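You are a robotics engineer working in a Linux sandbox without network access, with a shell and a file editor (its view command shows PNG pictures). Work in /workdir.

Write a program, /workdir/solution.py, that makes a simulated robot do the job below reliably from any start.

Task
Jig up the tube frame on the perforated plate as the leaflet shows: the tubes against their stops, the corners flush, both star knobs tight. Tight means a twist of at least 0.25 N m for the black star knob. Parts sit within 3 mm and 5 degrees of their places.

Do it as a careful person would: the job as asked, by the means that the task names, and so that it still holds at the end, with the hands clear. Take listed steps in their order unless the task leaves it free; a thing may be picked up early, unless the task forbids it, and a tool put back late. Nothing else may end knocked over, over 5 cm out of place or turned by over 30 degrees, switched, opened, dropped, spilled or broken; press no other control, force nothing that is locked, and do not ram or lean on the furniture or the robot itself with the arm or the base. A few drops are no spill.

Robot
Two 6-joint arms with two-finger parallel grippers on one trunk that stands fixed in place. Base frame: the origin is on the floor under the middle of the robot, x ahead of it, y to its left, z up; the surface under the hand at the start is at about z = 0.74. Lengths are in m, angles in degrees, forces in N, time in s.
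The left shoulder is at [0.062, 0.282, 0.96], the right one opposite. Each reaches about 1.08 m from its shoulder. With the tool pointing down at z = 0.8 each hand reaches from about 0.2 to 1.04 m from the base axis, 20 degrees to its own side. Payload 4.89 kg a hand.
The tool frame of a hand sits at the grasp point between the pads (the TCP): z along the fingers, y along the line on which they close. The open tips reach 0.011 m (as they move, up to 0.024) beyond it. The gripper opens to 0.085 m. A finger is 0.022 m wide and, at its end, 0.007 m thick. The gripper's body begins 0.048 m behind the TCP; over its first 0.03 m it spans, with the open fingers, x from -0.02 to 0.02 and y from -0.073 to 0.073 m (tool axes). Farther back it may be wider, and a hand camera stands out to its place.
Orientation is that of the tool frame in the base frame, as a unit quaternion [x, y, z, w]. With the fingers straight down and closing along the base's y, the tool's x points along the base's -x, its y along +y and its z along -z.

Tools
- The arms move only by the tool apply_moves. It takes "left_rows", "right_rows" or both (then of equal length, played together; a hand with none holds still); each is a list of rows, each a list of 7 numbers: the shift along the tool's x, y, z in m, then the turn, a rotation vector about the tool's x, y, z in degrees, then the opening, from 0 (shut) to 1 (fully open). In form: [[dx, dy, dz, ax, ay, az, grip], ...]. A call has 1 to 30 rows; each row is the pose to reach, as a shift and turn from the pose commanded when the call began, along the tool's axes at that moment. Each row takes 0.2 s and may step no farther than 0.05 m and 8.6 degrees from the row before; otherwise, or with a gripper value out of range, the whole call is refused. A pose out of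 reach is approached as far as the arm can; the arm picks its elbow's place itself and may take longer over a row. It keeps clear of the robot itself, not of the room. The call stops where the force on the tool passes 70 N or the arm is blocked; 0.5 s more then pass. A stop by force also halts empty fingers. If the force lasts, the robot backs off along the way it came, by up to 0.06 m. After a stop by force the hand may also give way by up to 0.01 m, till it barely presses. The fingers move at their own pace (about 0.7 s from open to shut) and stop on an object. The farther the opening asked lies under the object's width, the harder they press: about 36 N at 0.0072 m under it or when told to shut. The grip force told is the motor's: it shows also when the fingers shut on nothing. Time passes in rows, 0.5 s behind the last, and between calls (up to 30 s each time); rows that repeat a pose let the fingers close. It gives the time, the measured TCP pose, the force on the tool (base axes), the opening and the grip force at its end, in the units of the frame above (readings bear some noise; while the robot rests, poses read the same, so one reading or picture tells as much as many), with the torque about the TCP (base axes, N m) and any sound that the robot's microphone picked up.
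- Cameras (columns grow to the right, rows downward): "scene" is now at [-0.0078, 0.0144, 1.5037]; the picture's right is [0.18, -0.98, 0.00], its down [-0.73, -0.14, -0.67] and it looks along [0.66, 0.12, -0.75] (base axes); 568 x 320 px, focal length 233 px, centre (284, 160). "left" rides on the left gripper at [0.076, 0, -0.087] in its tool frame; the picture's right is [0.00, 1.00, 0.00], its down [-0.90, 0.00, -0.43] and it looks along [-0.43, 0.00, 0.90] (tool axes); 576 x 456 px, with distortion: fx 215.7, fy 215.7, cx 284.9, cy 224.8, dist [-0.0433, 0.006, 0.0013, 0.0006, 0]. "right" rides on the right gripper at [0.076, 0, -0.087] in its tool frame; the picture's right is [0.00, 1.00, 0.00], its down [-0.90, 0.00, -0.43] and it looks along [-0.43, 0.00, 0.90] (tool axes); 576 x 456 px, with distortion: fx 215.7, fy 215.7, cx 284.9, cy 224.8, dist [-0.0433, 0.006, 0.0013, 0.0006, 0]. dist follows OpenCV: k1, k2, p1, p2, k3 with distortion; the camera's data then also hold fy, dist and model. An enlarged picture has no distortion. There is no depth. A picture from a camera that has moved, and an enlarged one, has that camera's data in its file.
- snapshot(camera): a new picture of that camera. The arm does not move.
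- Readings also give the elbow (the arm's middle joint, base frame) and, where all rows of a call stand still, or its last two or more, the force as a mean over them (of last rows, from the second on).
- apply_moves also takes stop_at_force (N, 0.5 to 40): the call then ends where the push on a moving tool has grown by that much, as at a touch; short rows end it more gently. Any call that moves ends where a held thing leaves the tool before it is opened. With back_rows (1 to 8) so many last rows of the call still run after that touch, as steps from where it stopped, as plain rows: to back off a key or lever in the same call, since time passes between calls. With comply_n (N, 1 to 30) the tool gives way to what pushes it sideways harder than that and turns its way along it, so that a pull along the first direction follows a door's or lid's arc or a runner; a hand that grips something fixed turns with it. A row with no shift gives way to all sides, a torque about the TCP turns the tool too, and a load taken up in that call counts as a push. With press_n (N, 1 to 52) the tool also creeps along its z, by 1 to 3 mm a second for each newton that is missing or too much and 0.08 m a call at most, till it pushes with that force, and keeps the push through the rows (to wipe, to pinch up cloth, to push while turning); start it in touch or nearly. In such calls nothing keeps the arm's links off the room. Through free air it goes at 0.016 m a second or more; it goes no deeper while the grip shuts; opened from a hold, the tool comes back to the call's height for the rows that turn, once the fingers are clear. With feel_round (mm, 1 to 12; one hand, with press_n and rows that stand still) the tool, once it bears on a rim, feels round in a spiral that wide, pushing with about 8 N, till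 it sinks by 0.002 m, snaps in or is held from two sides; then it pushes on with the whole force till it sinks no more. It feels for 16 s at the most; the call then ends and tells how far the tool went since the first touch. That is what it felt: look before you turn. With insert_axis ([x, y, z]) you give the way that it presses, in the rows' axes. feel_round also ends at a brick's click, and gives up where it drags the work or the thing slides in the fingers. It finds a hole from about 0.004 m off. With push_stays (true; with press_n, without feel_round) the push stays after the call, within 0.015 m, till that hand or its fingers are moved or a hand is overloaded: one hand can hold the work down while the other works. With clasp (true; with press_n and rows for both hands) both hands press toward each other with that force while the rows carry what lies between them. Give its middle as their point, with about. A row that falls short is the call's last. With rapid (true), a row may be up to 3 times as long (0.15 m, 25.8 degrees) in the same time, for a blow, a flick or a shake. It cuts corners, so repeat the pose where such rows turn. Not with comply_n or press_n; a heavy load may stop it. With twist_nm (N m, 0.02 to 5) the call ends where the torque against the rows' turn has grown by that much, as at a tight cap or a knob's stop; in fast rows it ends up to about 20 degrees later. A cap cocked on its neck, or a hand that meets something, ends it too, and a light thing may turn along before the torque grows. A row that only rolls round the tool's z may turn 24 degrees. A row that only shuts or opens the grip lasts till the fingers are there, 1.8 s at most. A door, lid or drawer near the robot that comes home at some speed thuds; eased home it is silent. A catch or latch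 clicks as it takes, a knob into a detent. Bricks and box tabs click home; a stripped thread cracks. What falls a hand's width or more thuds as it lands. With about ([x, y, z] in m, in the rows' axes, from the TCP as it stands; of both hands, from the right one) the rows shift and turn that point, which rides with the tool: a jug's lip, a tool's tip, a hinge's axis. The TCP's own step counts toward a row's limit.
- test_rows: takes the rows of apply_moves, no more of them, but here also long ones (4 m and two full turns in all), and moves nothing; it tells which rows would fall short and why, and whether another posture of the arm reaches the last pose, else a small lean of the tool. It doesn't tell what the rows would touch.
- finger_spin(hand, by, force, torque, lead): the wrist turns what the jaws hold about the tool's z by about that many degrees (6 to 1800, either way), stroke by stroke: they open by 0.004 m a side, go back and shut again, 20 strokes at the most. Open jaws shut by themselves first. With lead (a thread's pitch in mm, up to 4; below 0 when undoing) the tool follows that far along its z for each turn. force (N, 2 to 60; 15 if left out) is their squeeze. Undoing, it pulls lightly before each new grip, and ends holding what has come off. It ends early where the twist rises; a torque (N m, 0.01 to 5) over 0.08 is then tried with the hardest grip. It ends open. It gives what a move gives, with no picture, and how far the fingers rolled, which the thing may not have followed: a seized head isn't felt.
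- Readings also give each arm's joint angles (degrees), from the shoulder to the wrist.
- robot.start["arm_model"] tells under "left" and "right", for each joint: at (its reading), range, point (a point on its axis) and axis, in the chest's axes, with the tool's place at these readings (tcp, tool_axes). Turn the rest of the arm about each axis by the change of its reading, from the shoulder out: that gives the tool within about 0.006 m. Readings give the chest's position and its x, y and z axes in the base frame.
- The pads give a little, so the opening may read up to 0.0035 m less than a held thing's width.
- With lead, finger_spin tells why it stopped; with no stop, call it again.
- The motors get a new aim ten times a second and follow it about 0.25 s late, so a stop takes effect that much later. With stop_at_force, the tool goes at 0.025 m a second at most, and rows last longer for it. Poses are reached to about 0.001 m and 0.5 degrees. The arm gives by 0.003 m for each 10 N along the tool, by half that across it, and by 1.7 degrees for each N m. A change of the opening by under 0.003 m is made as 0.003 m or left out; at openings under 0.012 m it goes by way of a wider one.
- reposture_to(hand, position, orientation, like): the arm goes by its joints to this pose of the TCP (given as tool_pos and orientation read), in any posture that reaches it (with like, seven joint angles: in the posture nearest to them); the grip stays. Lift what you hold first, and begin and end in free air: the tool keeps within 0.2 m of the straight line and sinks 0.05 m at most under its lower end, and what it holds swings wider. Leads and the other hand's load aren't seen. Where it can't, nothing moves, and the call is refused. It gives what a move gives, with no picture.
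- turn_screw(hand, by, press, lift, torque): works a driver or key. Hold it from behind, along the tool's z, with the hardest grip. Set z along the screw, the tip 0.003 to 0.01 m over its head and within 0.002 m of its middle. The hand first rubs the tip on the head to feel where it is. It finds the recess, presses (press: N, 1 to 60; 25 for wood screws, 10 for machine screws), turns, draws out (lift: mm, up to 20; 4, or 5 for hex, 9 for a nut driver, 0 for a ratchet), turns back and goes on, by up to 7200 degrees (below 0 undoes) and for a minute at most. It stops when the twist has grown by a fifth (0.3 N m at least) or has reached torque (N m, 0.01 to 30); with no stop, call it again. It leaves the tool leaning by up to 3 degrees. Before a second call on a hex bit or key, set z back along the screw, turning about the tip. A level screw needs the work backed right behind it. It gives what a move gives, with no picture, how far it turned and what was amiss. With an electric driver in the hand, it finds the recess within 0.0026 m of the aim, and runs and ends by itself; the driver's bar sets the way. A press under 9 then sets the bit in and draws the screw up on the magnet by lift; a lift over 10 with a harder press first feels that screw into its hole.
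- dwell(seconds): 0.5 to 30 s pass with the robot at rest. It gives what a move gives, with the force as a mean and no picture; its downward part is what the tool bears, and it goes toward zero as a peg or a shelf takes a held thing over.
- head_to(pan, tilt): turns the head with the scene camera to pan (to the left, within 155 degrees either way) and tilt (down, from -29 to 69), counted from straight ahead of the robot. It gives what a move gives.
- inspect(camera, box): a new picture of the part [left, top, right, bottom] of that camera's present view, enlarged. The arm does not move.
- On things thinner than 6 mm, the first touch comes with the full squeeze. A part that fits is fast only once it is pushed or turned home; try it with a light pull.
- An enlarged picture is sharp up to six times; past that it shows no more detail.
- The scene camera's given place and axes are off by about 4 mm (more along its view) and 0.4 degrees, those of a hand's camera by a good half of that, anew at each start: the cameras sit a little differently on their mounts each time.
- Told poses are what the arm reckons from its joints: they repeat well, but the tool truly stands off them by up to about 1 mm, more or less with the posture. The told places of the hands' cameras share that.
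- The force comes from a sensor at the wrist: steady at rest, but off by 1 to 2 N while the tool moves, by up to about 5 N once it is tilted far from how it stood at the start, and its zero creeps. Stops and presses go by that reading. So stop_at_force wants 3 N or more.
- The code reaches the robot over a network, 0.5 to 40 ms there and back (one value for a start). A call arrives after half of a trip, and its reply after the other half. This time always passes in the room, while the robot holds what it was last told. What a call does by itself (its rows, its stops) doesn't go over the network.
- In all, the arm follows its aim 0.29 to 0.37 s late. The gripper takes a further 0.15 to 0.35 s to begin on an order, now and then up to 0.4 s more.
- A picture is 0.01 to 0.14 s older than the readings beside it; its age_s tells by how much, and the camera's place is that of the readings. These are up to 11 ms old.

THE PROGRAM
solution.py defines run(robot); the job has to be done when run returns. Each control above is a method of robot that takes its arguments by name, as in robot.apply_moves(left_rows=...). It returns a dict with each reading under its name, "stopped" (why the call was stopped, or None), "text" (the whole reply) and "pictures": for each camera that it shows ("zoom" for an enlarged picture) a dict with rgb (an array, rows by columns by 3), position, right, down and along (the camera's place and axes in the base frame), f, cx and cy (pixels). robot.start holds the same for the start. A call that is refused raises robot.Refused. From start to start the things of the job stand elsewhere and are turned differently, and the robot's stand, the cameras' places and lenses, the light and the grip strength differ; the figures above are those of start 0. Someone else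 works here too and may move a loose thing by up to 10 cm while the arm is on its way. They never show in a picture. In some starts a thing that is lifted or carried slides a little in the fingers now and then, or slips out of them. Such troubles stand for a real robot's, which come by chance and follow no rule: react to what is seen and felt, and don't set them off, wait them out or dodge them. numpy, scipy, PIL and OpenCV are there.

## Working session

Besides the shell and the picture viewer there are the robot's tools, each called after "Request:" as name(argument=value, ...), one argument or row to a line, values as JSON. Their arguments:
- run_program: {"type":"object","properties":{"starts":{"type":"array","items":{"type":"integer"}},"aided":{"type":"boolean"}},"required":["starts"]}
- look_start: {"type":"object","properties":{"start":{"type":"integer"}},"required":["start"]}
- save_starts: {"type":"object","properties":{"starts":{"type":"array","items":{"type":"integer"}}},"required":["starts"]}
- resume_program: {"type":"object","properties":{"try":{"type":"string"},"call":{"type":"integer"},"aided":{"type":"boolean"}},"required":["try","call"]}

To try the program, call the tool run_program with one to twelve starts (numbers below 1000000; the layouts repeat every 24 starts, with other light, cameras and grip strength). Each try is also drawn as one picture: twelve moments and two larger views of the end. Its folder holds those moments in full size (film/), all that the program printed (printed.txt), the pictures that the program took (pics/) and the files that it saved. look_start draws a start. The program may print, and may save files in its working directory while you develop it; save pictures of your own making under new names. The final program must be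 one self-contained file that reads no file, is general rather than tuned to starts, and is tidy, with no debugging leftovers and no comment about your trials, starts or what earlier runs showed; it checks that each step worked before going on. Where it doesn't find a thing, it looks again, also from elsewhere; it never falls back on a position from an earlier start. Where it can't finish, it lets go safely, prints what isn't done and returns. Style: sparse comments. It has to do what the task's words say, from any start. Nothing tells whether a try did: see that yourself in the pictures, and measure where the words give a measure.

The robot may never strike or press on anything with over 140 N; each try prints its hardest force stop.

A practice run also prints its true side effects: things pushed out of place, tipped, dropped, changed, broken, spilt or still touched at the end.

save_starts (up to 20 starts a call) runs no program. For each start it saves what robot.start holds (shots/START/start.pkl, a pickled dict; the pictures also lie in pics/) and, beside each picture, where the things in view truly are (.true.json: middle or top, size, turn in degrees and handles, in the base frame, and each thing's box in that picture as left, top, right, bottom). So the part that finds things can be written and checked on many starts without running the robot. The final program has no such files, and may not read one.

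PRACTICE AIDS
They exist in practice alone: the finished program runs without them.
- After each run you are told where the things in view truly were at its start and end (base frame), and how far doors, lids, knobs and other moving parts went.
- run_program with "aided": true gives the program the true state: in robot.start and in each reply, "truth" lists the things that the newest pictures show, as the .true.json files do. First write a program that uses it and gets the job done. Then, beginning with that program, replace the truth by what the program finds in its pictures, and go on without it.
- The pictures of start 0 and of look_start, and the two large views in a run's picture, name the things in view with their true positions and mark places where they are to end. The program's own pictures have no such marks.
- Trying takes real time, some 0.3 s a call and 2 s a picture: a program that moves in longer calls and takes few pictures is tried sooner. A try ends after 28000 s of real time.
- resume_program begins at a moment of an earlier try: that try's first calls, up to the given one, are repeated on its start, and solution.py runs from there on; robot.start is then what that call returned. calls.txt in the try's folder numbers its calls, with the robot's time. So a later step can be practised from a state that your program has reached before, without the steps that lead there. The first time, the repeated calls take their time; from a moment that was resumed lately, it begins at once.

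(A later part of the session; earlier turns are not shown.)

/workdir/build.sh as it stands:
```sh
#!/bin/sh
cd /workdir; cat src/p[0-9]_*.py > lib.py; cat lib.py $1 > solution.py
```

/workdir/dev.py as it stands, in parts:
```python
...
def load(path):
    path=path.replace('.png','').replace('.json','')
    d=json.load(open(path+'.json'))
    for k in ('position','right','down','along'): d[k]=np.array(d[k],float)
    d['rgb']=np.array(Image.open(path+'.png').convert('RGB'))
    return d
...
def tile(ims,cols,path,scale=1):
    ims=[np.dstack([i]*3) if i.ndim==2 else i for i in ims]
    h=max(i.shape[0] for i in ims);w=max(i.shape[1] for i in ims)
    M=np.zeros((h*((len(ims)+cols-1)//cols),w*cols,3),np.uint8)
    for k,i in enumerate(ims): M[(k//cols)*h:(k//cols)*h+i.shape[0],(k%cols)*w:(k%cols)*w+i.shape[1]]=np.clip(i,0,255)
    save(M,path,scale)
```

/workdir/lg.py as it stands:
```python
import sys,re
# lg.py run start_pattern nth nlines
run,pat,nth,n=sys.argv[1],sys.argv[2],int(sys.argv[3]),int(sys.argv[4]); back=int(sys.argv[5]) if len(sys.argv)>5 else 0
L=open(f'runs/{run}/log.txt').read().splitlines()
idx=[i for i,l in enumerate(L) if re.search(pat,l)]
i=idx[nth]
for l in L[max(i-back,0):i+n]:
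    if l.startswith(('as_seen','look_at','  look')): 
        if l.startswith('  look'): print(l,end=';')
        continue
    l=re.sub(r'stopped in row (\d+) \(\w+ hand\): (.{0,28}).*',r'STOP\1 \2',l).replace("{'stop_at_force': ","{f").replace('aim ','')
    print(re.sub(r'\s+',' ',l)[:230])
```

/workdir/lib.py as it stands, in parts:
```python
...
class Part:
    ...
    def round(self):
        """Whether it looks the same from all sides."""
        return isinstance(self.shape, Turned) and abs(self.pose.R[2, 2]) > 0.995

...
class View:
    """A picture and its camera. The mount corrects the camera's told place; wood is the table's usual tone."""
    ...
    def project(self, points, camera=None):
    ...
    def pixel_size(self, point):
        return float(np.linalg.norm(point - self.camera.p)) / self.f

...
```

View /workdir/runs/036_start67/film.png

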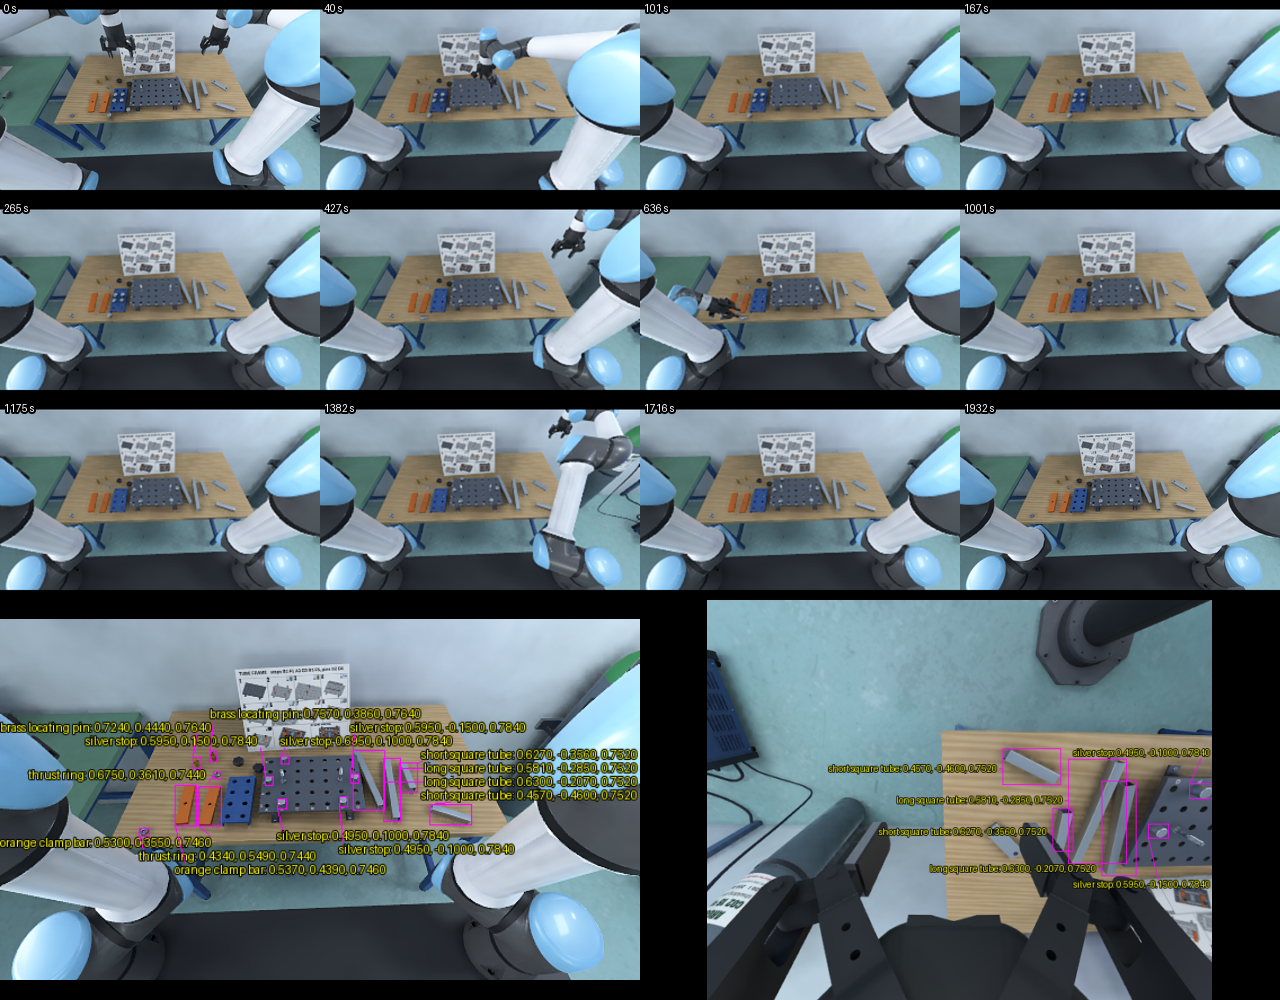

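View /workdir/runs/036_start66/film.png

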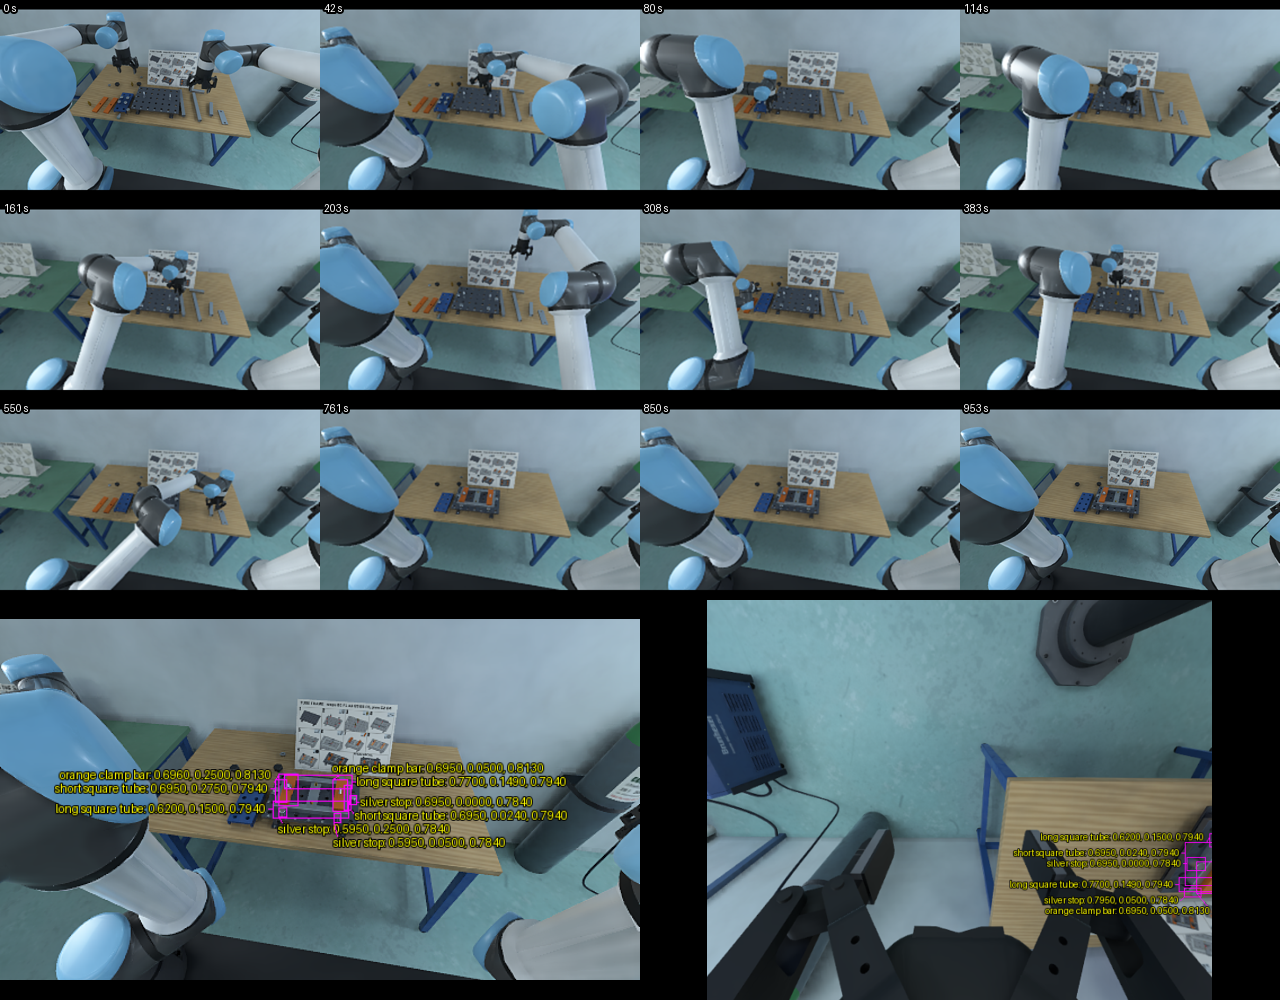

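```bash
cd /workdir && sh build.sh x_debug.py && cat rv.py dd.py t_plan.py t_edge.py | head -150
```

```text
"""views of a run"""
import pickle,sys
from lib import *
from dev import *
from ds import overlay
POSES=("told","camera","tool")
class views:
    def __init__(self,run):
        self.D=pickle.load(open(f'runs/{run}/views.pkl','rb'))
        self.F=sorted(glob.glob(f'runs/{run}/pics/*_zoom.png'),key=lambda f:int(f.split('/')[-1].split('_')[0]))
        self.wood={k:View(load(f'runs/{run}/pics/000_{k}')).wood for k in ('left','right')}
    def __len__(self): return len(self.D)
    def __getitem__(self,i):
        if isinstance(i,slice): return [self[k] for k in range(*i.indices(len(self)))]
        d=self.D[i]
        if d.get('light'):
            R=d['told'][1]
            pic=dict(rgb=np.array(Image.open(self.F[i]).convert('RGB')),position=d['told'][0],right=R[:,0],down=R[:,1],along=R[:,2],f=d['f'],cx=d['centre'][0],cy=d['centre'][1])
            v=View(pic,d['mount'] and Pose(*d['mount']),Pose(*d['tool']),d['opening'],self.wood[d['side']]); v.n=i
        else:
            v=View.__new__(View)
            for k,x in d['state'].items(): setattr(v,k,Pose(*x) if k in POSES and x is not None else x)
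            v.rgb=v.rgb.astype(np.float32); v.free=v.free.astype(np.float32)
            v.frame=np.zeros_like(v.free); v.frame[2:-2,2:-2]=1
            v.tensors={};v.colours={}
        v.notes=d.get('notes',[]);v.side=d['side'];v.t=d['t'];v.truth=d.get('truth')
        return v
def part(p): return p and Part(p[0],Pose(p[1],p[2]),p[3])
def bench_of(e):
    s=e['bench']; b=Bench(Pose(*s['plate'])); b.rack=part(s['rack']); b.leaflet=part(s['leaflet']); b.bare=s['bare']; b.corners=s.get('corners',(b.plate.p[:2]+[-.2,-.65],b.plate.p[:2]+[.45,.65]))
    b.loose=[part(p) for p in s['loose']]; b.placed=[part(p) for p in s['placed']]; b.misses=list(s['misses']); return b
def events(run): return pickle.load(open(f'runs/{run}/events.pkl','rb'))
def draw(v,scale=1.0,only=None):
    im=np.ascontiguousarray(np.clip(v.rgb*(0.8+.2*v.free[...,None]),0,255).astype(np.uint8))
    im=cv2.resize(im,None,fx=scale,fy=scale,interpolation=cv2.INTER_CUBIC)
    for n in v.notes:
        if only and n['what'] not in only: continue
        for key,col in (('before',(255,255,0)),('pose',(0,255,0))):
            if n.get(key) is None or (n['what']=='target'): continue
            p=Pose(*n[key]); held=n['what']=='held'
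            if held: p=v.tool@p
            _,uv,_,_=v.outline(SHAPES[n['part']],p,held)
            for q in uv: cv2.circle(im,(int(round(q[0]*scale-.5)),int(round(q[1]*scale-.5))),1 if key=='pose' else 0,col,-1)
    cv2.putText(im,f"#{v.n}",(4,16),0,0.6,(255,0,255),2)
    return im
if __name__=="__main__":
    V=views(sys.argv[1]); ids=[int(a) for a in sys.argv[2:]]
    ims=[draw(V[i]) for i in ids]; print([i.shape for i in ims])
    tile(ims,2,'v/a.png')
from rv import *
def cases(run):
    V=views(run); D=pickle.load(open(f'runs/{run}/drops.pkl','rb'))
    for d in D:
        d['V']=V[d['views'][0]:d['views'][1]]
    return D
def crop(v,p,half=0.11,size=300):
    c=v.project(np.array(p)); h=half/v.pixel_size(np.array(p)); k=size/(2*h)
    M=np.array([[k,0,size/2-k*(c[0]-.5)],[0,k,size/2-k*(c[1]-.5)]])
    return np.ascontiguousarray(np.clip(cv2.warpAffine(v.rgb,M,(size,size),flags=cv2.INTER_CUBIC),0,255).astype(np.uint8))
def nearest(V,p,k=0):
    p=np.array(p)
    return sorted([v for v in V if v.shows(p[None])[0]],key=lambda v:np.linalg.norm(v.camera.p-p+[0.05,0,0]))[k]
if __name__=="__main__":
    ims=[]
    for s in range(12):
        for i,d in enumerate(cases(f'021_start{s}')):
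            if d['drop'] is not None:
                p=d['drop'][1].copy(); p[2]=.79
                im=crop(nearest(d['V'],p),p,0.13); cv2.putText(im,f"{s}.{i} {d['drop'][0]}",(3,14),0,.5,(255,0,255),2); ims.append(im)
    tile(ims,5,'v/a.png')
from ds import *
import time,sys
class R: pass
def arms_of(s):
    r=R();r.start=pickle.load(open(f'shots/{s}/start.pkl','rb')); return [Arm(r,'left'),Arm(r,'right')]
def play(B,arms,goal,row,quiet=True):
    for k in range(8):
        t=time.time();a=next_action(B,arms,goal);t=time.time()-t
        if a is None: row.append(f'{goal.kind}:NONE({t:.0f}s)');return False
        if arms[0] is not a.arm: arms.reverse()
        B.loose.remove(a.part)
        if isinstance(a,Slide): row.append(f'{"DRAW" if a.opening else "DRAG"} {a.part.kind} {a.arm.side[0]} {a.pick[3:].round()} {(a.shifts[-1][:2]*1e3).round()} c{a.cost:.1f} {t:.0f}s;');B.loose.append(a.goal);continue
        if a.cost>3.5 or a.goal is not goal or t>4: row.append(f'{a.part.kind}{a.part.tilt or ""}{"" if a.goal is goal else " VIA"} {a.arm.side[0]} c{a.cost:.1f} {a.pick[3:].round()}>{a.place[3:].round()} {t:.0f}s;')
        if a.goal is goal: B.placed.append(goal);return True
        B.loose.append(a.goal)
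    row.append('LOOP'); return False
if __name__=="__main__":
  for s in map(int,sys.argv[1:]):
    arms=arms_of(s); B=pickle.load(open(f'v/bench{s}.pkl','rb'));row=[];T=time.time()
    for kind,_,pose in steps(): play(B,arms,Part(kind,B.plate@pose),row)
    print(s,f'{time.time()-T:.0f}s',*row)
from t_syn import *
def case(seed,kinds):
    rng=np.random.default_rng(seed+10**6); s,B=layout(seed); arms=arms_of(s); kind=kinds[rng.integers(len(kinds))]
    G=[Part(k,B.plate@pose) for k,_,pose in steps()]
    n=max(i for i,g in enumerate(G) if g.kind==kind)
    for g in G[:n+1]:
        src=min([p for p in B.loose if p.kind==g.kind],key=lambda p:apart(p.middle,g.middle)); B.loose.remove(src)
    B.placed=G[:n]
    tilt=90*(kind=='stop' and rng.random()<.4)
    fixed=B.fixtures()+B.rack.solids()
    for _ in range(200000):
        xy=B.plate.p[:2]+rng.uniform([-.2,-.28],[.25,.38])
        if outside(B.slab,np.r_[xy,0])<0 or outside(B.rack.solids()[0],np.r_[xy,0])<0: continue
        p=Part.resting(kind,xy,TABLE,rng.uniform(0,360),int(tilt))
        if min(outside(x,p.middle) for x in fixed)>p.shape.radius+.03: continue
        sk=p.skin(); sk=sk[sk[:,2]>TABLE+.001]
        near=min(outside(x,sk).min() for x in fixed)
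        if -.008<near<.003 and clearance(sk,B.solids(),under=True)>0 and B.inland(p.middle)>.01 and min([outside(x,sk).min() for x in solids_of(B.loose)]+[1])>.012:
            B.loose.append(p); return s,arms,B,G,n,p,near
    raise ValueError
if __name__=="__main__":
    kinds=sys.argv[3].split(',')
    for seed in range(int(sys.argv[1]),int(sys.argv[2])):
        try: s,arms,B,G,n,p,near=case(seed,kinds)
        except ValueError: continue
        row=[]; T=time.time()
        ok=play(B,arms,G[n],row)
        rel=((p.middle-[*B.plate.p[:2],TABLE])*1e3).round().astype(int)
        print('ok ' if ok else 'BAD',seed,B.plate.p[:2],p.kind,p.tilt,rel,round(p.bearing),f'gap{near*1e3:.1f} {time.time()-T:.0f}s',*row,flush=True)
```

Request:
run_program(
  starts=[60,66,67],
  aided=true,
)

```text
start 60: the program ran to its end; ended at 474 s after 281 calls; force stops 0; side effects: none; picture: runs/037_start60/film.png
truly, at the start (base frame, m): silver stop middle [0.57, 0.23, 0.766], turned -90.0 degrees; silver stop middle [0.564, 0.14, 0.76], turned -17.0 degrees; silver stop middle [0.62, 0.23, 0.766], turned -90.0 degrees; silver stop middle [0.612, 0.14, 0.76], turned -52.0 degrees; silver stop middle [0.67, 0.23, 0.766], turned -90.0 degrees; silver stop middle [0.67, 0.18, 0.766], turned -90.0 degrees; brass locating pin middle [0.789, 0.235, 0.751], turned -90.0 degrees; brass locating pin middle [0.552, -0.004, 0.764], turned 9.0 degrees; long square tube middle [0.697, -0.261, 0.752], turned -172.0 degrees; short square tube middle [0.618, -0.427, 0.752], turned 5.0 degrees; orange clamp bar middle [0.655, 0.305, 0.746], turned -83.0 degrees; thrust ring middle [0.836, 0.339, 0.744], turned 145.0 degrees; long square tube middle [0.69, -0.334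, 0.752], turned 1.0 degrees; short square tube middle [0.829, -0.421, 0.752], turned 9.0 degrees; orange clamp bar middle [0.709, 0.449, 0.746], turned 60.0 degrees; thrust ring middle [0.589, 0.384, 0.744], turned -116.0 degrees
truly, at the end (base frame, m): silver stop middle [0.795, 0.05, 0.784], turned -97.0 degrees; silver stop middle [0.595, -0.15, 0.784], turned -91.0 degrees; silver stop middle [0.695, -0.2, 0.784], turned -158.0 degrees; silver stop middle [0.595, 0.05, 0.784], turned -113.0 degrees; silver stop middle [0.639, 0.264, 0.763], turned 134.0 degrees; silver stop middle [0.695, 0.1, 0.784], turned -82.0 degrees; brass locating pin middle [0.789, 0.235, 0.751], turned -90.0 degrees; brass locating pin middle [0.552, -0.004, 0.764], turned 9.0 degrees; long square tube middle [0.697, -0.261, 0.752], turned -172.0 degrees; short square tube middle [0.618, -0.427, 0.752], turned 5.0 degrees; orange clamp bar middle [0.655, 0.306, 0.746], turned -84.0 degrees; thrust ring middle [0.836, 0.339, 0.744], turned 145.0 degrees; long square tube middle [0.69, -0.334, 0.752], turned 1.0 degrees; short square tube middle [0.829, -0.421, 0.752], turned 9.0 degrees; orange clamp bar middle [0.709, 0.449, 0.746], turned 60.0 degrees; thrust ring middle [0.589, 0.384, 0.744], turned -116.0 degrees
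stopped in row 5 (right hand): the held thing left the tool; the commanded pose is now the measured one; looking again
STUDY stop g0.52 at [-56 314  23] -> stop t140 m1.24 | true t137 err [-1  0  0]
no stop is within reach; looking again
no stop is within reach; looking again
no stop is within reach; looking again
no stop is within reach; looking again
no stop is within reach; looking again
no stop is within reach; looking again
no stop is within reach; looking again
Stopped: a stop could not be put in place
Not done: stop at F5, pin at D2, pin at D4, long tube at B5-F5, long tube at B1-F1, short tube at A3, short tube at G3, cross plate at D3, bar at B3, bar at F3, ring at B3, ring at F3, knob at B3, knob at F3

start 66: the program ran to its end; ended at 836 s after 500 calls; force stops 0; side effects: none; picture: runs/037_start66/film.png
truly, at the start (base frame, m): silver stop middle [0.511, 0.397, 0.752], turned -90.0 degrees; silver stop middle [0.56, 0.34, 0.76], turned 96.0 degrees; silver stop middle [0.62, 0.43, 0.766], turned -90.0 degrees; silver stop middle [0.62, 0.38, 0.766], turned -90.0 degrees; silver stop middle [0.67, 0.43, 0.766], turned -90.0 degrees; silver stop middle [0.67, 0.38, 0.766], turned -90.0 degrees; brass locating pin middle [0.587, 0.666, 0.764], turned 130.0 degrees; brass locating pin middle [0.862, 0.406, 0.764], turned -121.0 degrees; long square tube middle [0.715, -0.044, 0.752], turned 8.0 degrees; short square tube middle [0.674, -0.264, 0.752], turned 174.0 degrees; orange clamp bar middle [0.607, 0.501, 0.746], turned -96.0 degrees; thrust ring middle [0.999, 0.357, 0.744], turned 109.0 degrees; long square tube middle [0.689, -0.156, 0.752], turned 8.0 degrees; short square tube middle [0.86, -0.167, 0.752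], turned 86.0 degrees; orange clamp bar middle [0.604, 0.587, 0.746], turned -98.0 degrees; thrust ring middle [0.839, 0.616, 0.744], turned -68.0 degrees
truly, at the end (base frame, m): silver stop middle [0.795, 0.05, 0.784], turned 41.0 degrees; silver stop middle [0.595, 0.25, 0.784], turned 145.0 degrees; silver stop middle [0.795, 0.25, 0.784], turned -103.0 degrees; silver stop middle [0.595, 0.05, 0.784], turned -144.0 degrees; silver stop middle [0.695, 0.0, 0.784], turned -148.0 degrees; silver stop middle [0.695, 0.3, 0.784], turned -158.0 degrees; brass locating pin middle [0.745, 0.15, 0.788], turned 85.0 degrees; brass locating pin middle [0.645, 0.15, 0.788], turned -143.0 degrees; long square tube middle [0.62, 0.149, 0.794], turned -90.0 degrees; short square tube middle [0.694, 0.275, 0.794], turned 180.0 degrees; orange clamp bar middle [0.696, 0.25, 0.813], turned -91.0 degrees; thrust ring middle [0.999, 0.357, 0.744], turned 109.0 degrees; long square tube middle [0.77, 0.149, 0.794], turned -90.0 degrees; short square tube middle [0.695, 0.024, 0.794], turned 0.0 degrees; orange clamp bar middle [0.695, 0.049, 0.813], turned -90.0 degrees; thrust ring middle [0.696, 0.25, 0.823], turned -98.0 degrees
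the hand fell short; looking again
the hand fell short; looking again
the hand fell short; looking again
the hand fell short; looking again
the hand fell short; looking again
the hand fell short; looking again
the hand fell short; looking again
Stopped: a ring could not be put in place
Not done: ring at F3, knob at B3, knob at F3

start 67: the program ran to its end; ended at 966 s after 539 calls; force stops 0; side effects: none; picture: runs/037_start67/film.png
truly, at the start (base frame, m): silver stop middle [0.413, 0.295, 0.76], turned 146.0 degrees; silver stop middle [0.448, 0.18, 0.76], turned 172.0 degrees; silver stop middle [0.52, 0.28, 0.766], turned -90.0 degrees; silver stop middle [0.52, 0.23, 0.766], turned -90.0 degrees; silver stop middle [0.57, 0.28, 0.766], turned -90.0 degrees; silver stop middle [0.57, 0.23, 0.766], turned -90.0 degrees; brass locating pin middle [0.724, 0.444, 0.764], turned -2.0 degrees; brass locating pin middle [0.757, 0.386, 0.764], turned 60.0 degrees; long square tube middle [0.63, -0.207, 0.752], turned 11.0 degrees; short square tube middle [0.457, -0.46, 0.752], turned -115.0 degrees; orange clamp bar middle [0.53, 0.355, 0.746], turned -91.0 degrees; thrust ring middle [0.434, 0.549, 0.744], turned 33.0 degrees; long square tube middle [0.581, -0.285, 0.752], turned -4.0 degrees; short square tube middle [0.627, -0.356, 0.752], turned 3.0 degrees; orange clamp bar middle [0.537, 0.439, 0.746], turned -85.0 degrees; thrust ring middle [0.675, 0.361, 0.744], turned 155.0 degrees
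truly, at the end (base frame, m): silver stop middle [0.695, -0.1, 0.784], turned 124.0 degrees; silver stop middle [0.495, 0.1, 0.784], turned 90.0 degrees; silver stop middle [0.695, 0.1, 0.784], turned -99.0 degrees; silver stop middle [0.495, -0.1, 0.784], turned -104.0 degrees; silver stop middle [0.595, -0.15, 0.784], turned -125.0 degrees; silver stop middle [0.595, 0.15, 0.784], turned -89.0 degrees; brass locating pin middle [0.645, 0.0, 0.788], turned -37.0 degrees; brass locating pin middle [0.545, 0.0, 0.788], turned 23.0 degrees; long square tube middle [0.52, 0.0, 0.794], turned 90.0 degrees; short square tube middle [0.594, -0.126, 0.794], turned -180.0 degrees; orange clamp bar middle [0.595, 0.1, 0.813], turned -90.0 degrees; thrust ring middle [0.595, -0.101, 0.823], turned -35.0 degrees; long square tube middle [0.67, 0.001, 0.794], turned 90.0 degrees; short square tube middle [0.595, 0.125, 0.794], turned -1.0 degrees; orange clamp bar middle [0.596, -0.1, 0.813], turned -90.0 degrees; thrust ring middle [0.594, 0.1, 0.823], turned 126.0 degrees
something is in the way of the short tube; looking again
STUDY short tube g0.82 at [-148 -512   12] -> short tube t0 m1.43 | true t0 err [0 0 0]
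stopped in row 4 (right hand): the held thing left the tool; the commanded pose is now the measured one; looking again
STUDY cross plate g0.72 at [  62 -461    5] -> cross plate t0 m1.76
The frame is jigged up and both knobs are tight.
```

```bash
cd /workdir && python lg.py 037_start66 'fell short' 0 12 14 | cut -c1-260; echo ------; python lg.py 037_start60 'left the tool' 0 6 14; cat t_syn.py
```

```text
 -> insert True
 t553.6 l n1 [0.6954 0.2504 0.8439] [-8. 0.1] w38.0 F[ 0.2 -0.2 0.3] T[ 0.04 0.01 -0.01] 
check <ring [0.6967 0.2495 0.8235] b0.0 t0 m0.00> [ 0.6954 0.2504 0.9039 -8.0246 0.1303]
 t554.5 l n1 [0.6954 0.2504 0.862 ] [-8. 0.1] w38.0 F[0.4 0. 0. ] T[ 0.01 0.04 -0.04] 
 t556.0 l n4 [0.6955 0.2505 0.905 ] [-8. -0.] w38.0 F[ 0.6 0.1 -0.2] T[ 0. 0.06 -0.04] 
  look #68; -> as_seen <ring [0.6952 0.2502 0.8235] b0.0 t0 m0.00>
 confirmed <ring [0.6954 0.2506 0.8235] b0.0 t0 m0.55> d [0.15 0.35 0. ]
step_toward <ring [0.6954 0.0495 0.8235] b0.0 t0 m0.00>
take [left <ring [1.0011 0.3567 0.7445] b0.0 t0 m0.50> pick[ 1.0017 0.3564 0.7667 -22.887 12. ] place[ 0.696 0.0492 0.8457 -22.887 12. ] open0.038 c3.1]
 t558.5 l n3 [0.6952 0.2504 0.9863] [-8. 0.1] w38.0 F[ 0.2 -0.2 -0.1] T[ 0.02 0.01 -0.03] 
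 t560.9 l n10 [0.9927 0.3544 0.9853] [-22.5 11.8] w38.0 F[-0.2 0.3 0.6] T[-0.01 -0.02 -0.02] 
 t561.8 l n2 [0.9936 0.3544 0.9858] [-22.5 11.9] w38.0 F[-0.4 0.2 0.9] T[-0.01 -0.04 -0.01] 
 ! take Surprise('the hand fell short')
 ! step_toward Surprise('the hand fell short')
look_again 0
empty_hand
 t562.9 l n2 [0.9935 0.3544 0.9857] [-22.5 11.9] w38.0 F[-0.4 0.3 1. ] T[-0.02 -0.04 -0.01] 
 t566.0 l n11 [0.6959 0.1702 1.0496] [-0.1 0.1] w85.2 F[ 0.6 -0.1 0.2] T[ 0.05 0.05 -0.03] 
  look #69; t568.4 l n8 [0.6961 0.3889 1.0506] [-0.1 0.1] w85.2 F[ 0.3 -0.3 0.4] T[ 0.05 0.02 -0.02] 
  look #70; t570.9 l n8 [0.9035 0.4102 1.05 ] [-0. 1.5] w85.2 F[0. 0.2 0.3] T[-0.03 -0.01 -0.02] 
  look #71; t573.3 l n8 [0.8922 0.6238 1.0505] [-0.1 3. ] w85.2 F[0. 0.1 0.2] T[ 0. -0.03 -0.03] 
------
 -> as_seen <stop [0.6948 0.1 0.784 ] b0.0 t0 m0.00>
 confirmed <stop [0.6951 0.0999 0.784 ] b0.0 t0 m0.60> d [ 0.25 -0.1 0. ]
step_toward <stop [ 0.6948 -0.1999 0.784 ] b0.0 t0 m0.00>
take [right <stop [0.6693 0.23 0.766 ] b0.0 t0 m0.50> pick[ 0.6693 0.23 0.7926 37.5389 0. ] place[ 0.6948 -0.1999 0.8106 37.5389 0. ] open0.035 c0.4]
 t138.4 r n6 [0.669 0.2307 0.8528] [37.6 -0.2] w34.7 F[ 0. -0.2 0.5] T[ 0.03 -0.01 -0.01] 
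  look #25; confirmed <stop [0.67 0.2303 0.766 ] b0.0 t0 m0.70> d [0.7 0.26 0. ]
 -> look_at [0. 0. 0.]
 t140.1 r n4 [0.6704 0.2305 0.8215] [37.6 -0.2] w34.7 F[0.1 0. 0.2] T[ 0. 0.01 -0.01] 
 t142.8 r n10 {f6} [0.6702 0.2304 0.7923] [37.4 0.3] w34.7 F[-0.3 -0.1 0.6] T[ 0.01 -0.05 0. ] 
 t144.3 r n1 [0.6702 0.2305 0.7924] [37.4 0.3] w24.8 F[-0.2 0.2 0.9] T[ 0.01 -0.02 0. ] 
 -> take [right <stop [0.67 0.2303 0.766 ] b0.0 t0 m0.50> pick[ 0.67 0.2303 0.7926 37.5389 0. ] place[ 0.6948 -0.1999 0.8106 37.5389 0. ] open0.035 c0.4]
fit_in [ 0.6948 -0.1999 0.8106 37.5389 0. ] <stop [ 0.6948 -0.1999 0.784 ] b0.0 t0 m0.00>
 t145.9 r n5 [0.6703 0.2297 0.9039] [37.4 0.3] w0.0 F[-0.1 0.1 0.2] T[-0.03 -0.03 -0.02] STOP5 the held thing left the tool
 ! fit_in Surprise('STOP5 the held thing left the tool
 ! step_toward Surprise('STOP5 the held thing left the tool
look_again 0
empty_hand
 t147.4 r n4 [0.6701 0.2299 0.9038] [37.4 0.3] w0.0 F[-0.2 0.2 0.3] T[-0.04 -0.04 -0.03] 
from t_plan import *
def layout(seed):
    rng=np.random.default_rng(seed); s=int(rng.integers(12)); B0=pickle.load(open(f'v/bench{s}.pkl','rb'))
    c=np.array([rng.choice([.595,.645,.695,.745,.795,.795,.845]),rng.choice([-.1,-.05,0,.05,.1,.15]),PLATE_TOP])
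    B=Bench(Pose(c)); o=np.r_[c[:2],0]
    B.corners=(c[:2]+[-.2,-.65],c[:2]+[.45,.65])
    B.rack=Part.resting('rack',o+[-.05,.255,0],TABLE)
    B.leaflet=Part.resting('leaflet',o+[rng.uniform(.2,.25),rng.uniform(-.1,.03),0],TABLE,rng.uniform(-15,8))
    def put(kind,xr,yr,yaw=None,tilt=0,gap=.016,plate=.004,rack=.002):
        for _ in range(3000):
            p=Part.resting(kind,o+[rng.uniform(*xr),rng.uniform(*yr),0],TABLE,rng.uniform(0,360) if yaw is None else rng.uniform(-yaw,yaw),tilt)
            sk=p.skin(.005)
            far=lambda S:min([outside(x,sk).min() for x in S]+[1])
            if far([B.slab])>plate and far(B.fixtures()[1:])>0.002 and far(B.rack.solids())>rack and far(B.tent())>.005 and far(solids_of(B.loose))>gap and B.inland(sk).min()>-.005 and apart(p.middle,(0,0))<1.14:
                B.loose.append(p); return p
        raise ValueError(kind)
    holes=[(x,y) for x in (-.125,-.075,-.025,.025) for y in (.23,.28)]
    n=int(rng.integers(3,7))
    for k in rng.permutation(8)[:n]: B.loose.append(Part.resting('stop',o+[*holes[k],0],RACK_TOP-SHANK))
    put('long tube',(-.05,.09),(-.225,-.195),12,plate=-.008); put('long tube',(-.05,.09),(-.32,-.27),12)
    for _ in range(2): put('bar',(-.12,.25),(.33,.6))
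    for _ in range(2): put('short tube',(-.13,.27),(-.5,-.27))
    put('cross plate',(-.17,.25),(-.6,-.3))
    for _ in range(2): put('knob',(.05,.3),(.18,.4),plate=-.007)
    for _ in range(2): put('ring',(-.15,.32),(.22,.56))
    for _ in range(2): put('pin',(-.19,.24),(-.12,.52))
    for _ in range(6-n): put('stop',(-.2,.1),(.03,.4),tilt=90*(rng.random()<.35))
    grid=level_grid(*B.corners,TABLE,.02).reshape(-1,3)
    B.bare=grid[(np.min([outside(x,grid) for x in B.solids()],0)>ROOM)&(B.inland(grid)>ROOM)]
    return s,B
if __name__=="__main__":
  for seed in range(int(sys.argv[1]),int(sys.argv[2])):
    try: s,B=layout(seed)
    except ValueError as e: print('skip',seed,e); continue
    arms=arms_of(s); row=[]; T=time.time(); ok=True
    for kind,_,pose in steps():
        if not play(B,arms,Part(kind,B.plate@pose),row):
            ok=False; row.append(str([(p.tilt,((p.middle-B.plate.p)[:2]*1e3).round().astype(int).tolist(),round(p.bearing)) for p in B.loose if p.kind==kind])); B.placed.append(Part(kind,B.plate@pose)); B.loose.remove([p for p in B.loose if p.kind==kind][-1])
    print('ok ' if ok else 'BAD',seed,B.plate.p[:2],f'{time.time()-T:.0f}s',*[r for r in row if 'VIA' not in r or 'stop90' not in r or True],flush=True)
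```

```bash
cd /workdir && cat dev.py | head -60; cat runs/036_start67/pics/004_zoom.json; python - <<'E'
import glob,json
F=sorted(glob.glob('runs/036_start67/pics/*_zoom.json'),key=lambda f:int(f.split('/')[-1].split('_')[0]))
calls=[l.split() for l in open('runs/036_start67/calls.txt')]
ins=[c for c in calls if 'inspect' in c]
print(len(F),len(ins))
for i,(f,c) in enumerate(zip(F,ins)):
    if i>105: break
    d=json.load(open(f)); print(i,f.split('/')[-1][:3],c[0],c[1],[round(x,3) for x in d['position']],round(d['f']),end=' | ' if i%2==0 else '\n')
E
```

```text
import numpy as np, json, cv2, glob, pickle
from PIL import Image
def load(path):
    path=path.replace('.png','').replace('.json','')
    d=json.load(open(path+'.json'))
    for k in ('position','right','down','along'): d[k]=np.array(d[k],float)
    d['rgb']=np.array(Image.open(path+'.png').convert('RGB'))
    return d
def save(im,path,scale=1):
    im=np.clip(im,0,255).astype(np.uint8)
    if scale!=1: im=cv2.resize(im,None,fx=scale,fy=scale,interpolation=cv2.INTER_CUBIC if scale>1 else cv2.INTER_AREA)
    Image.fromarray(im).save(path)
def tile(ims,cols,path,scale=1):
    ims=[np.dstack([i]*3) if i.ndim==2 else i for i in ims]
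    h=max(i.shape[0] for i in ims);w=max(i.shape[1] for i in ims)
    M=np.zeros((h*((len(ims)+cols-1)//cols),w*cols,3),np.uint8)
    for k,i in enumerate(ims): M[(k//cols)*h:(k//cols)*h+i.shape[0],(k%cols)*w:(k%cols)*w+i.shape[1]]=np.clip(i,0,255)
    save(M,path,scale)
{"position": [0.4896, 0.0578, 1.0692], "right": [0.0022, 1.0, -0.0013], "down": [0.903, -0.0014, 0.4297], "along": [0.4297, -0.0021, -0.903], "f": 322.2, "cx": 283.6, "cy": 361.3, "age_s": 0.017}347 347
0 004 3 6.0 [0.49, 0.058, 1.069] 322 | 1 006 5 9.2 [0.513, 0.056, 1.019] 322
2 009 7 13.6 [0.491, -0.004, 1.019] 322 | 3 011 9 16.5 [0.519, 0.018, 1.136] 322
4 014 11 18.9 [0.519, 0.238, 1.136] 322 | 5 016 13 21.2 [0.739, 0.259, 1.136] 322
6 018 15 23.6 [0.739, 0.478, 1.137] 322 | 7 021 17 26.0 [0.518, 0.479, 1.135] 322
8 025 20 32.3 [0.488, -0.062, 1.069] 322 | 9 027 22 35.5 [0.512, -0.059, 1.019] 322
10 030 24 39.8 [0.49, 0.001, 1.019] 322 | 11 032 26 42.8 [0.71, -0.021, 1.137] 322
12 035 28 45.6 [0.519, -0.241, 1.137] 322 | 13 037 30 47.9 [0.739, -0.261, 1.137] 322
14 039 32 50.3 [0.738, -0.481, 1.138] 322 | 15 042 34 52.7 [0.52, -0.48, 1.138] 322
16 045 36 72.1 [0.485, 0.115, 0.937] 595 | 17 058 46 88.9 [0.71, -0.022, 1.137] 322
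18 060 48 91.7 [0.518, -0.24, 1.136] 322 | 19 063 50 94.1 [0.738, -0.261, 1.137] 322
20 065 52 96.5 [0.74, -0.481, 1.137] 322 | 21 067 54 98.9 [0.519, -0.48, 1.137] 322
22 071 57 105.6 [0.519, 0.019, 1.136] 322 | 23 074 59 108.0 [0.52, 0.239, 1.136] 322
24 076 61 110.4 [0.739, 0.259, 1.136] 322 | 25 078 63 112.8 [0.738, 0.479, 1.137] 322
26 081 65 115.2 [0.519, 0.479, 1.139] 322 | 27 085 68 130.0 [0.881, -0.512, 1.04] 687
28 087 70 132.0 [0.899, -0.613, 1.03] 587 | 29 090 72 134.0 [0.847, -0.718, 1.032] 752
30 092 74 135.8 [0.847, -0.629, 1.049] 802 | 31 095 76 150.5 [0.865, -0.519, 1.05] 669
32 097 78 152.5 [0.867, -0.622, 1.04] 593 | 33 099 80 154.6 [0.827, -0.737, 1.045] 730
34 101 82 156.6 [0.817, -0.642, 1.057] 809 | 35 105 85 171.1 [0.852, 0.724, 1.038] 698
36 107 87 173.1 [0.89, 0.614, 1.031] 566 | 37 109 89 175.1 [0.873, 0.512, 1.041] 658
38 112 91 177.1 [0.839, 0.633, 1.05] 776 | 39 116 94 194.1 [0.823, -0.522, 1.056] 620
40 118 96 196.1 [0.837, -0.632, 1.049] 524 | 41 120 98 198.1 [0.796, -0.753, 1.053] 647
42 122 100 200.1 [0.733, -0.643, 1.058] 809 | 43 125 102 208.5 [0.881, -0.516, 1.047] 719
44 127 104 210.5 [0.884, -0.619, 1.035] 641 | 45 129 106 212.5 [0.844, -0.73, 1.041] 770
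46 131 108 214.5 [0.833, -0.636, 1.053] 845 | 47 135 111 229.2 [0.826, 0.731, 1.04] 749
48 137 113 231.2 [0.865, 0.619, 1.037] 616 | 49 139 115 233.2 [0.863, 0.516, 1.048] 687
50 141 117 235.2 [0.83, 0.641, 1.057] 809 | 51 144 119 244.9 [0.504, 0.386, 0.846] 445
52 146 121 246.7 [0.596, 0.384, 0.844] 443 | 53 148 123 248.5 [0.686, 0.385, 0.844] 440
54 152 126 269.5 [0.505, -0.386, 0.847] 445 | 55 154 128 271.3 [0.594, -0.386, 0.845] 443
56 156 130 273.0 [0.684, -0.386, 0.846] 441 | 57 161 134 295.9 [0.466, 0.176, 0.94] 569
58 167 140 304.9 [0.434, 0.054, 0.928] 322 | 59 174 146 313.1 [0.434, 0.054, 0.958] 504
60 176 148 315.3 [0.515, 0.176, 0.939] 569 | 61 182 154 325.5 [0.428, -0.139, 0.927] 322
62 189 160 333.6 [0.43, -0.139, 0.957] 510 | 63 192 163 340.6 [0.495, 0.288, 0.94] 572
64 199 169 350.0 [0.542, 0.203, 0.927] 322 | 65 205 175 358.2 [0.541, 0.204, 0.957] 496
66 207 177 360.6 [0.445, 0.288, 0.939] 575 | 67 215 184 373.1 [0.542, -0.097, 0.928] 322
68 221 190 381.0 [0.542, -0.098, 0.961] 502 | 69 226 194 386.6 [0.339, 0.304, 0.934] 576
70 235 203 400.9 [0.519, 0.019, 1.137] 322 | 71 237 205 403.3 [0.518, 0.239, 1.136] 322
72 240 207 405.6 [0.739, 0.259, 1.137] 322 | 73 242 209 408.0 [0.739, 0.478, 1.137] 322
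74 244 211 410.4 [0.519, 0.479, 1.136] 322 | 75 247 214 417.3 [0.709, -0.019, 1.138] 322
76 249 216 420.1 [0.52, -0.242, 1.136] 322 | 77 251 218 422.4 [0.739, -0.261, 1.137] 322
78 253 220 424.9 [0.739, -0.48, 1.138] 322 | 79 256 222 427.3 [0.519, -0.482, 1.139] 322
80 259 225 438.5 [0.362, 0.451, 1.057] 628 | 81 261 227 440.5 [0.43, 0.331, 1.056] 518
82 263 229 442.5 [0.361, 0.212, 1.056] 631 | 83 265 231 444.5 [0.304, 0.33, 1.056] 737
84 269 234 459.9 [0.869, -0.52, 1.052] 675 | 85 271 236 461.9 [0.871, -0.623, 1.04] 589
86 273 238 463.9 [0.831, -0.738, 1.045] 725 | 87 275 240 465.9 [0.821, -0.642, 1.057] 809
88 277 242 473.9 [0.824, -0.523, 1.058] 624 | 89 279 244 475.9 [0.838, -0.631, 1.049] 524
90 281 246 477.9 [0.795, -0.754, 1.053] 650 | 91 283 248 479.9 [0.733, -0.643, 1.058] 809
92 287 251 491.7 [0.848, 0.724, 1.038] 803 | 93 289 253 493.7 [0.885, 0.614, 1.031] 662
94 291 255 495.7 [0.883, 0.514, 1.044] 732 | 95 293 257 497.7 [0.835, 0.633, 1.05] 876
96 296 260 511.1 [0.878, -0.517, 1.044] 689 | 97 298 262 513.1 [0.882, -0.619, 1.032] 623
98 301 264 515.1 [0.842, -0.732, 1.036] 740 | 99 303 266 517.1 [0.832, -0.637, 1.052] 816
100 305 268 532.4 [0.444, 0.004, 1.059] 503 | 101 307 270 534.4 [0.512, -0.116, 1.059] 477
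102 309 272 536.4 [0.44, -0.236, 1.056] 500 | 103 311 274 538.6 [0.351, -0.117, 1.058] 639
104 314 276 555.3 [0.441, 0.207, 1.058] 507 | 105 316 278 557.2 [0.511, 0.086, 1.058] 476
```

```bash
cd /workdir && python - <<'E'
from dev import *
from lib import *
F=sorted(glob.glob('runs/036_start67/pics/*_zoom.png'),key=lambda f:int(f.split('/')[-1].split('_')[0]))
def crop(v,p,half=0.11,size=320):
    c=v.project(np.array(p)); h=half/v.pixel_size(np.array(p)); k=size/(2*h)
    M=np.array([[k,0,size/2-k*(c[0]-.5)],[0,k,size/2-k*(c[1]-.5)]])
    return np.ascontiguousarray(np.clip(cv2.warpAffine(v.rgb,M,(size,size),flags=cv2.INTER_CUBIC),0,255).astype(np.uint8))
ims=[]
for i in (4,16,23,51,57,60,63,66,69,71,80,81):
    v=View(load(F[i])); im=crop(v,[.45,.24,.75],.14); cv2.putText(im,str(i),(3,16),0,.6,(255,0,255),2); ims.append(im)
tile(ims,4,'v/a.png')
E
```

```text
(no output)
```

View /workdir/v/a.png

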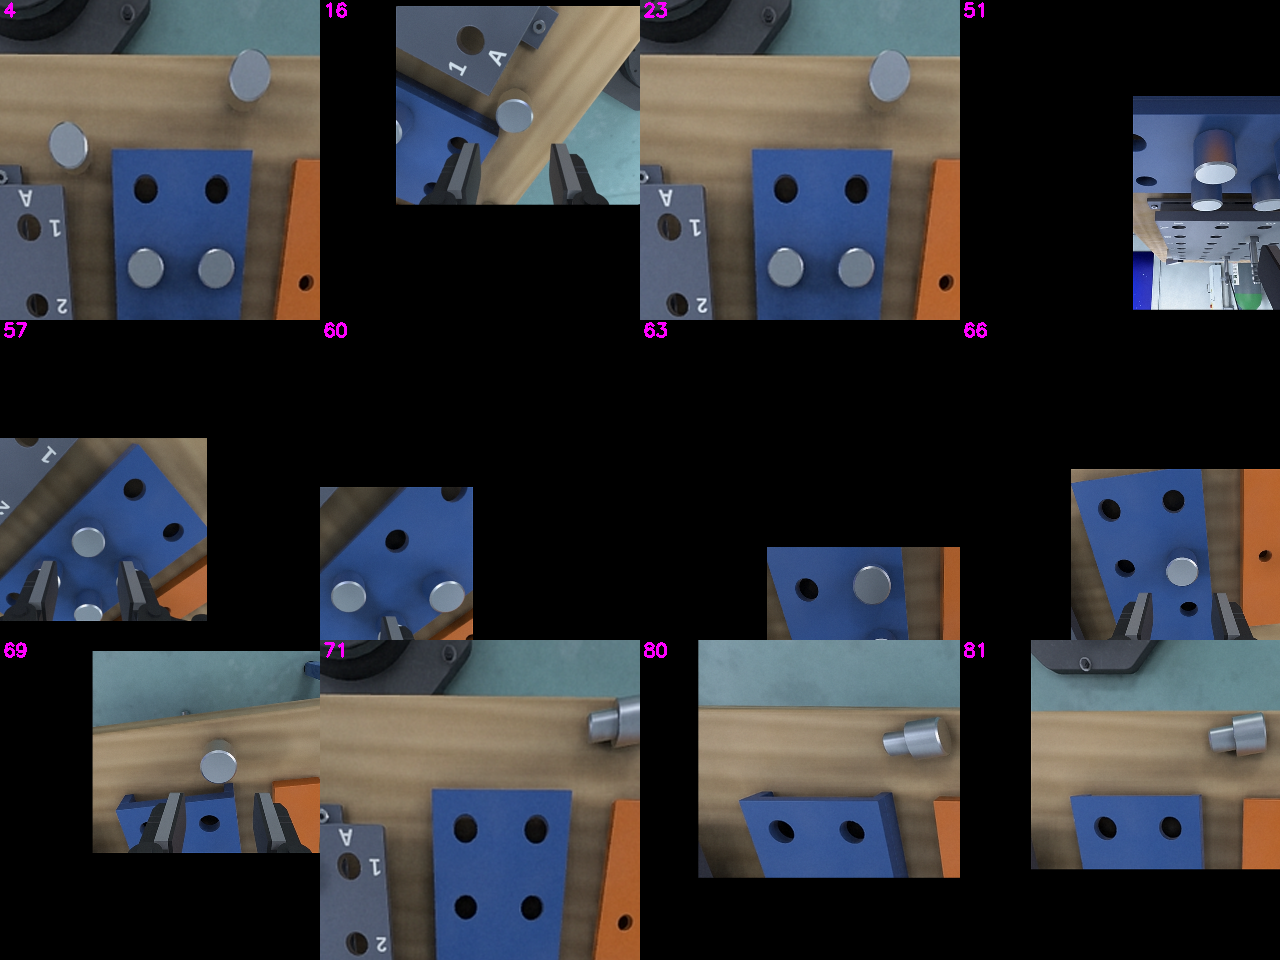

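```bash
cd /workdir && cat > crops.py <<'E'
from dev import *
from lib import *
import sys
def files(run): return sorted(glob.glob(f'runs/{run}/pics/*_zoom.png'),key=lambda f:int(f.split('/')[-1].split('_')[0]))
def crop(v,p,half=0.11,size=320):
    c=v.project(np.array(p)); h=half/v.pixel_size(np.array(p)); k=size/(2*h)
    M=np.array([[k,0,size/2-k*(c[0]-.5)],[0,k,size/2-k*(c[1]-.5)]])
    return np.ascontiguousarray(np.clip(cv2.warpAffine(v.rgb,M,(size,size),flags=cv2.INTER_CUBIC),0,255).astype(np.uint8))
if __name__=="__main__":
    run=sys.argv[1]; p=np.array([float(x) for x in sys.argv[2].split(',')]); lo,hi=int(sys.argv[3]),int(sys.argv[4]); half=float(sys.argv[5]) if len(sys.argv)>5 else .07
    F=files(run); C=[]
    for i in range(lo,min(hi,len(F))):
        d=json.load(open(F[i].replace('.png','.json'))); q=p-d['position']; z=q@d['along']
        u=d['cx']+d['f']*(q@d['right'])/z; w=d['cy']+d['f']*(q@d['down'])/z
        if z>0 and 30<u<500 and 30<w<400: C.append((z/d['f'],i))
    ids=sorted(i for _,i in sorted(C)[:8]); ims=[]
    for i in ids:
        im=crop(View(load(F[i])),p,half); cv2.putText(im,str(i),(3,16),0,.6,(255,0,255),2); ims.append(im)
    tile(ims,4,'v/a.png'); print(ids,len(F))
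E
python crops.py 036_start60 0.555,0.031,0.752 100 200; cp v/a.png v/b.png;  python crops.py 037_start60 0.639,0.264,0.763 25 200
```

```text
[102, 103, 104, 105, 111, 133, 134, 169] 173
[25, 36, 37, 38, 39, 40, 43, 67] 106
```

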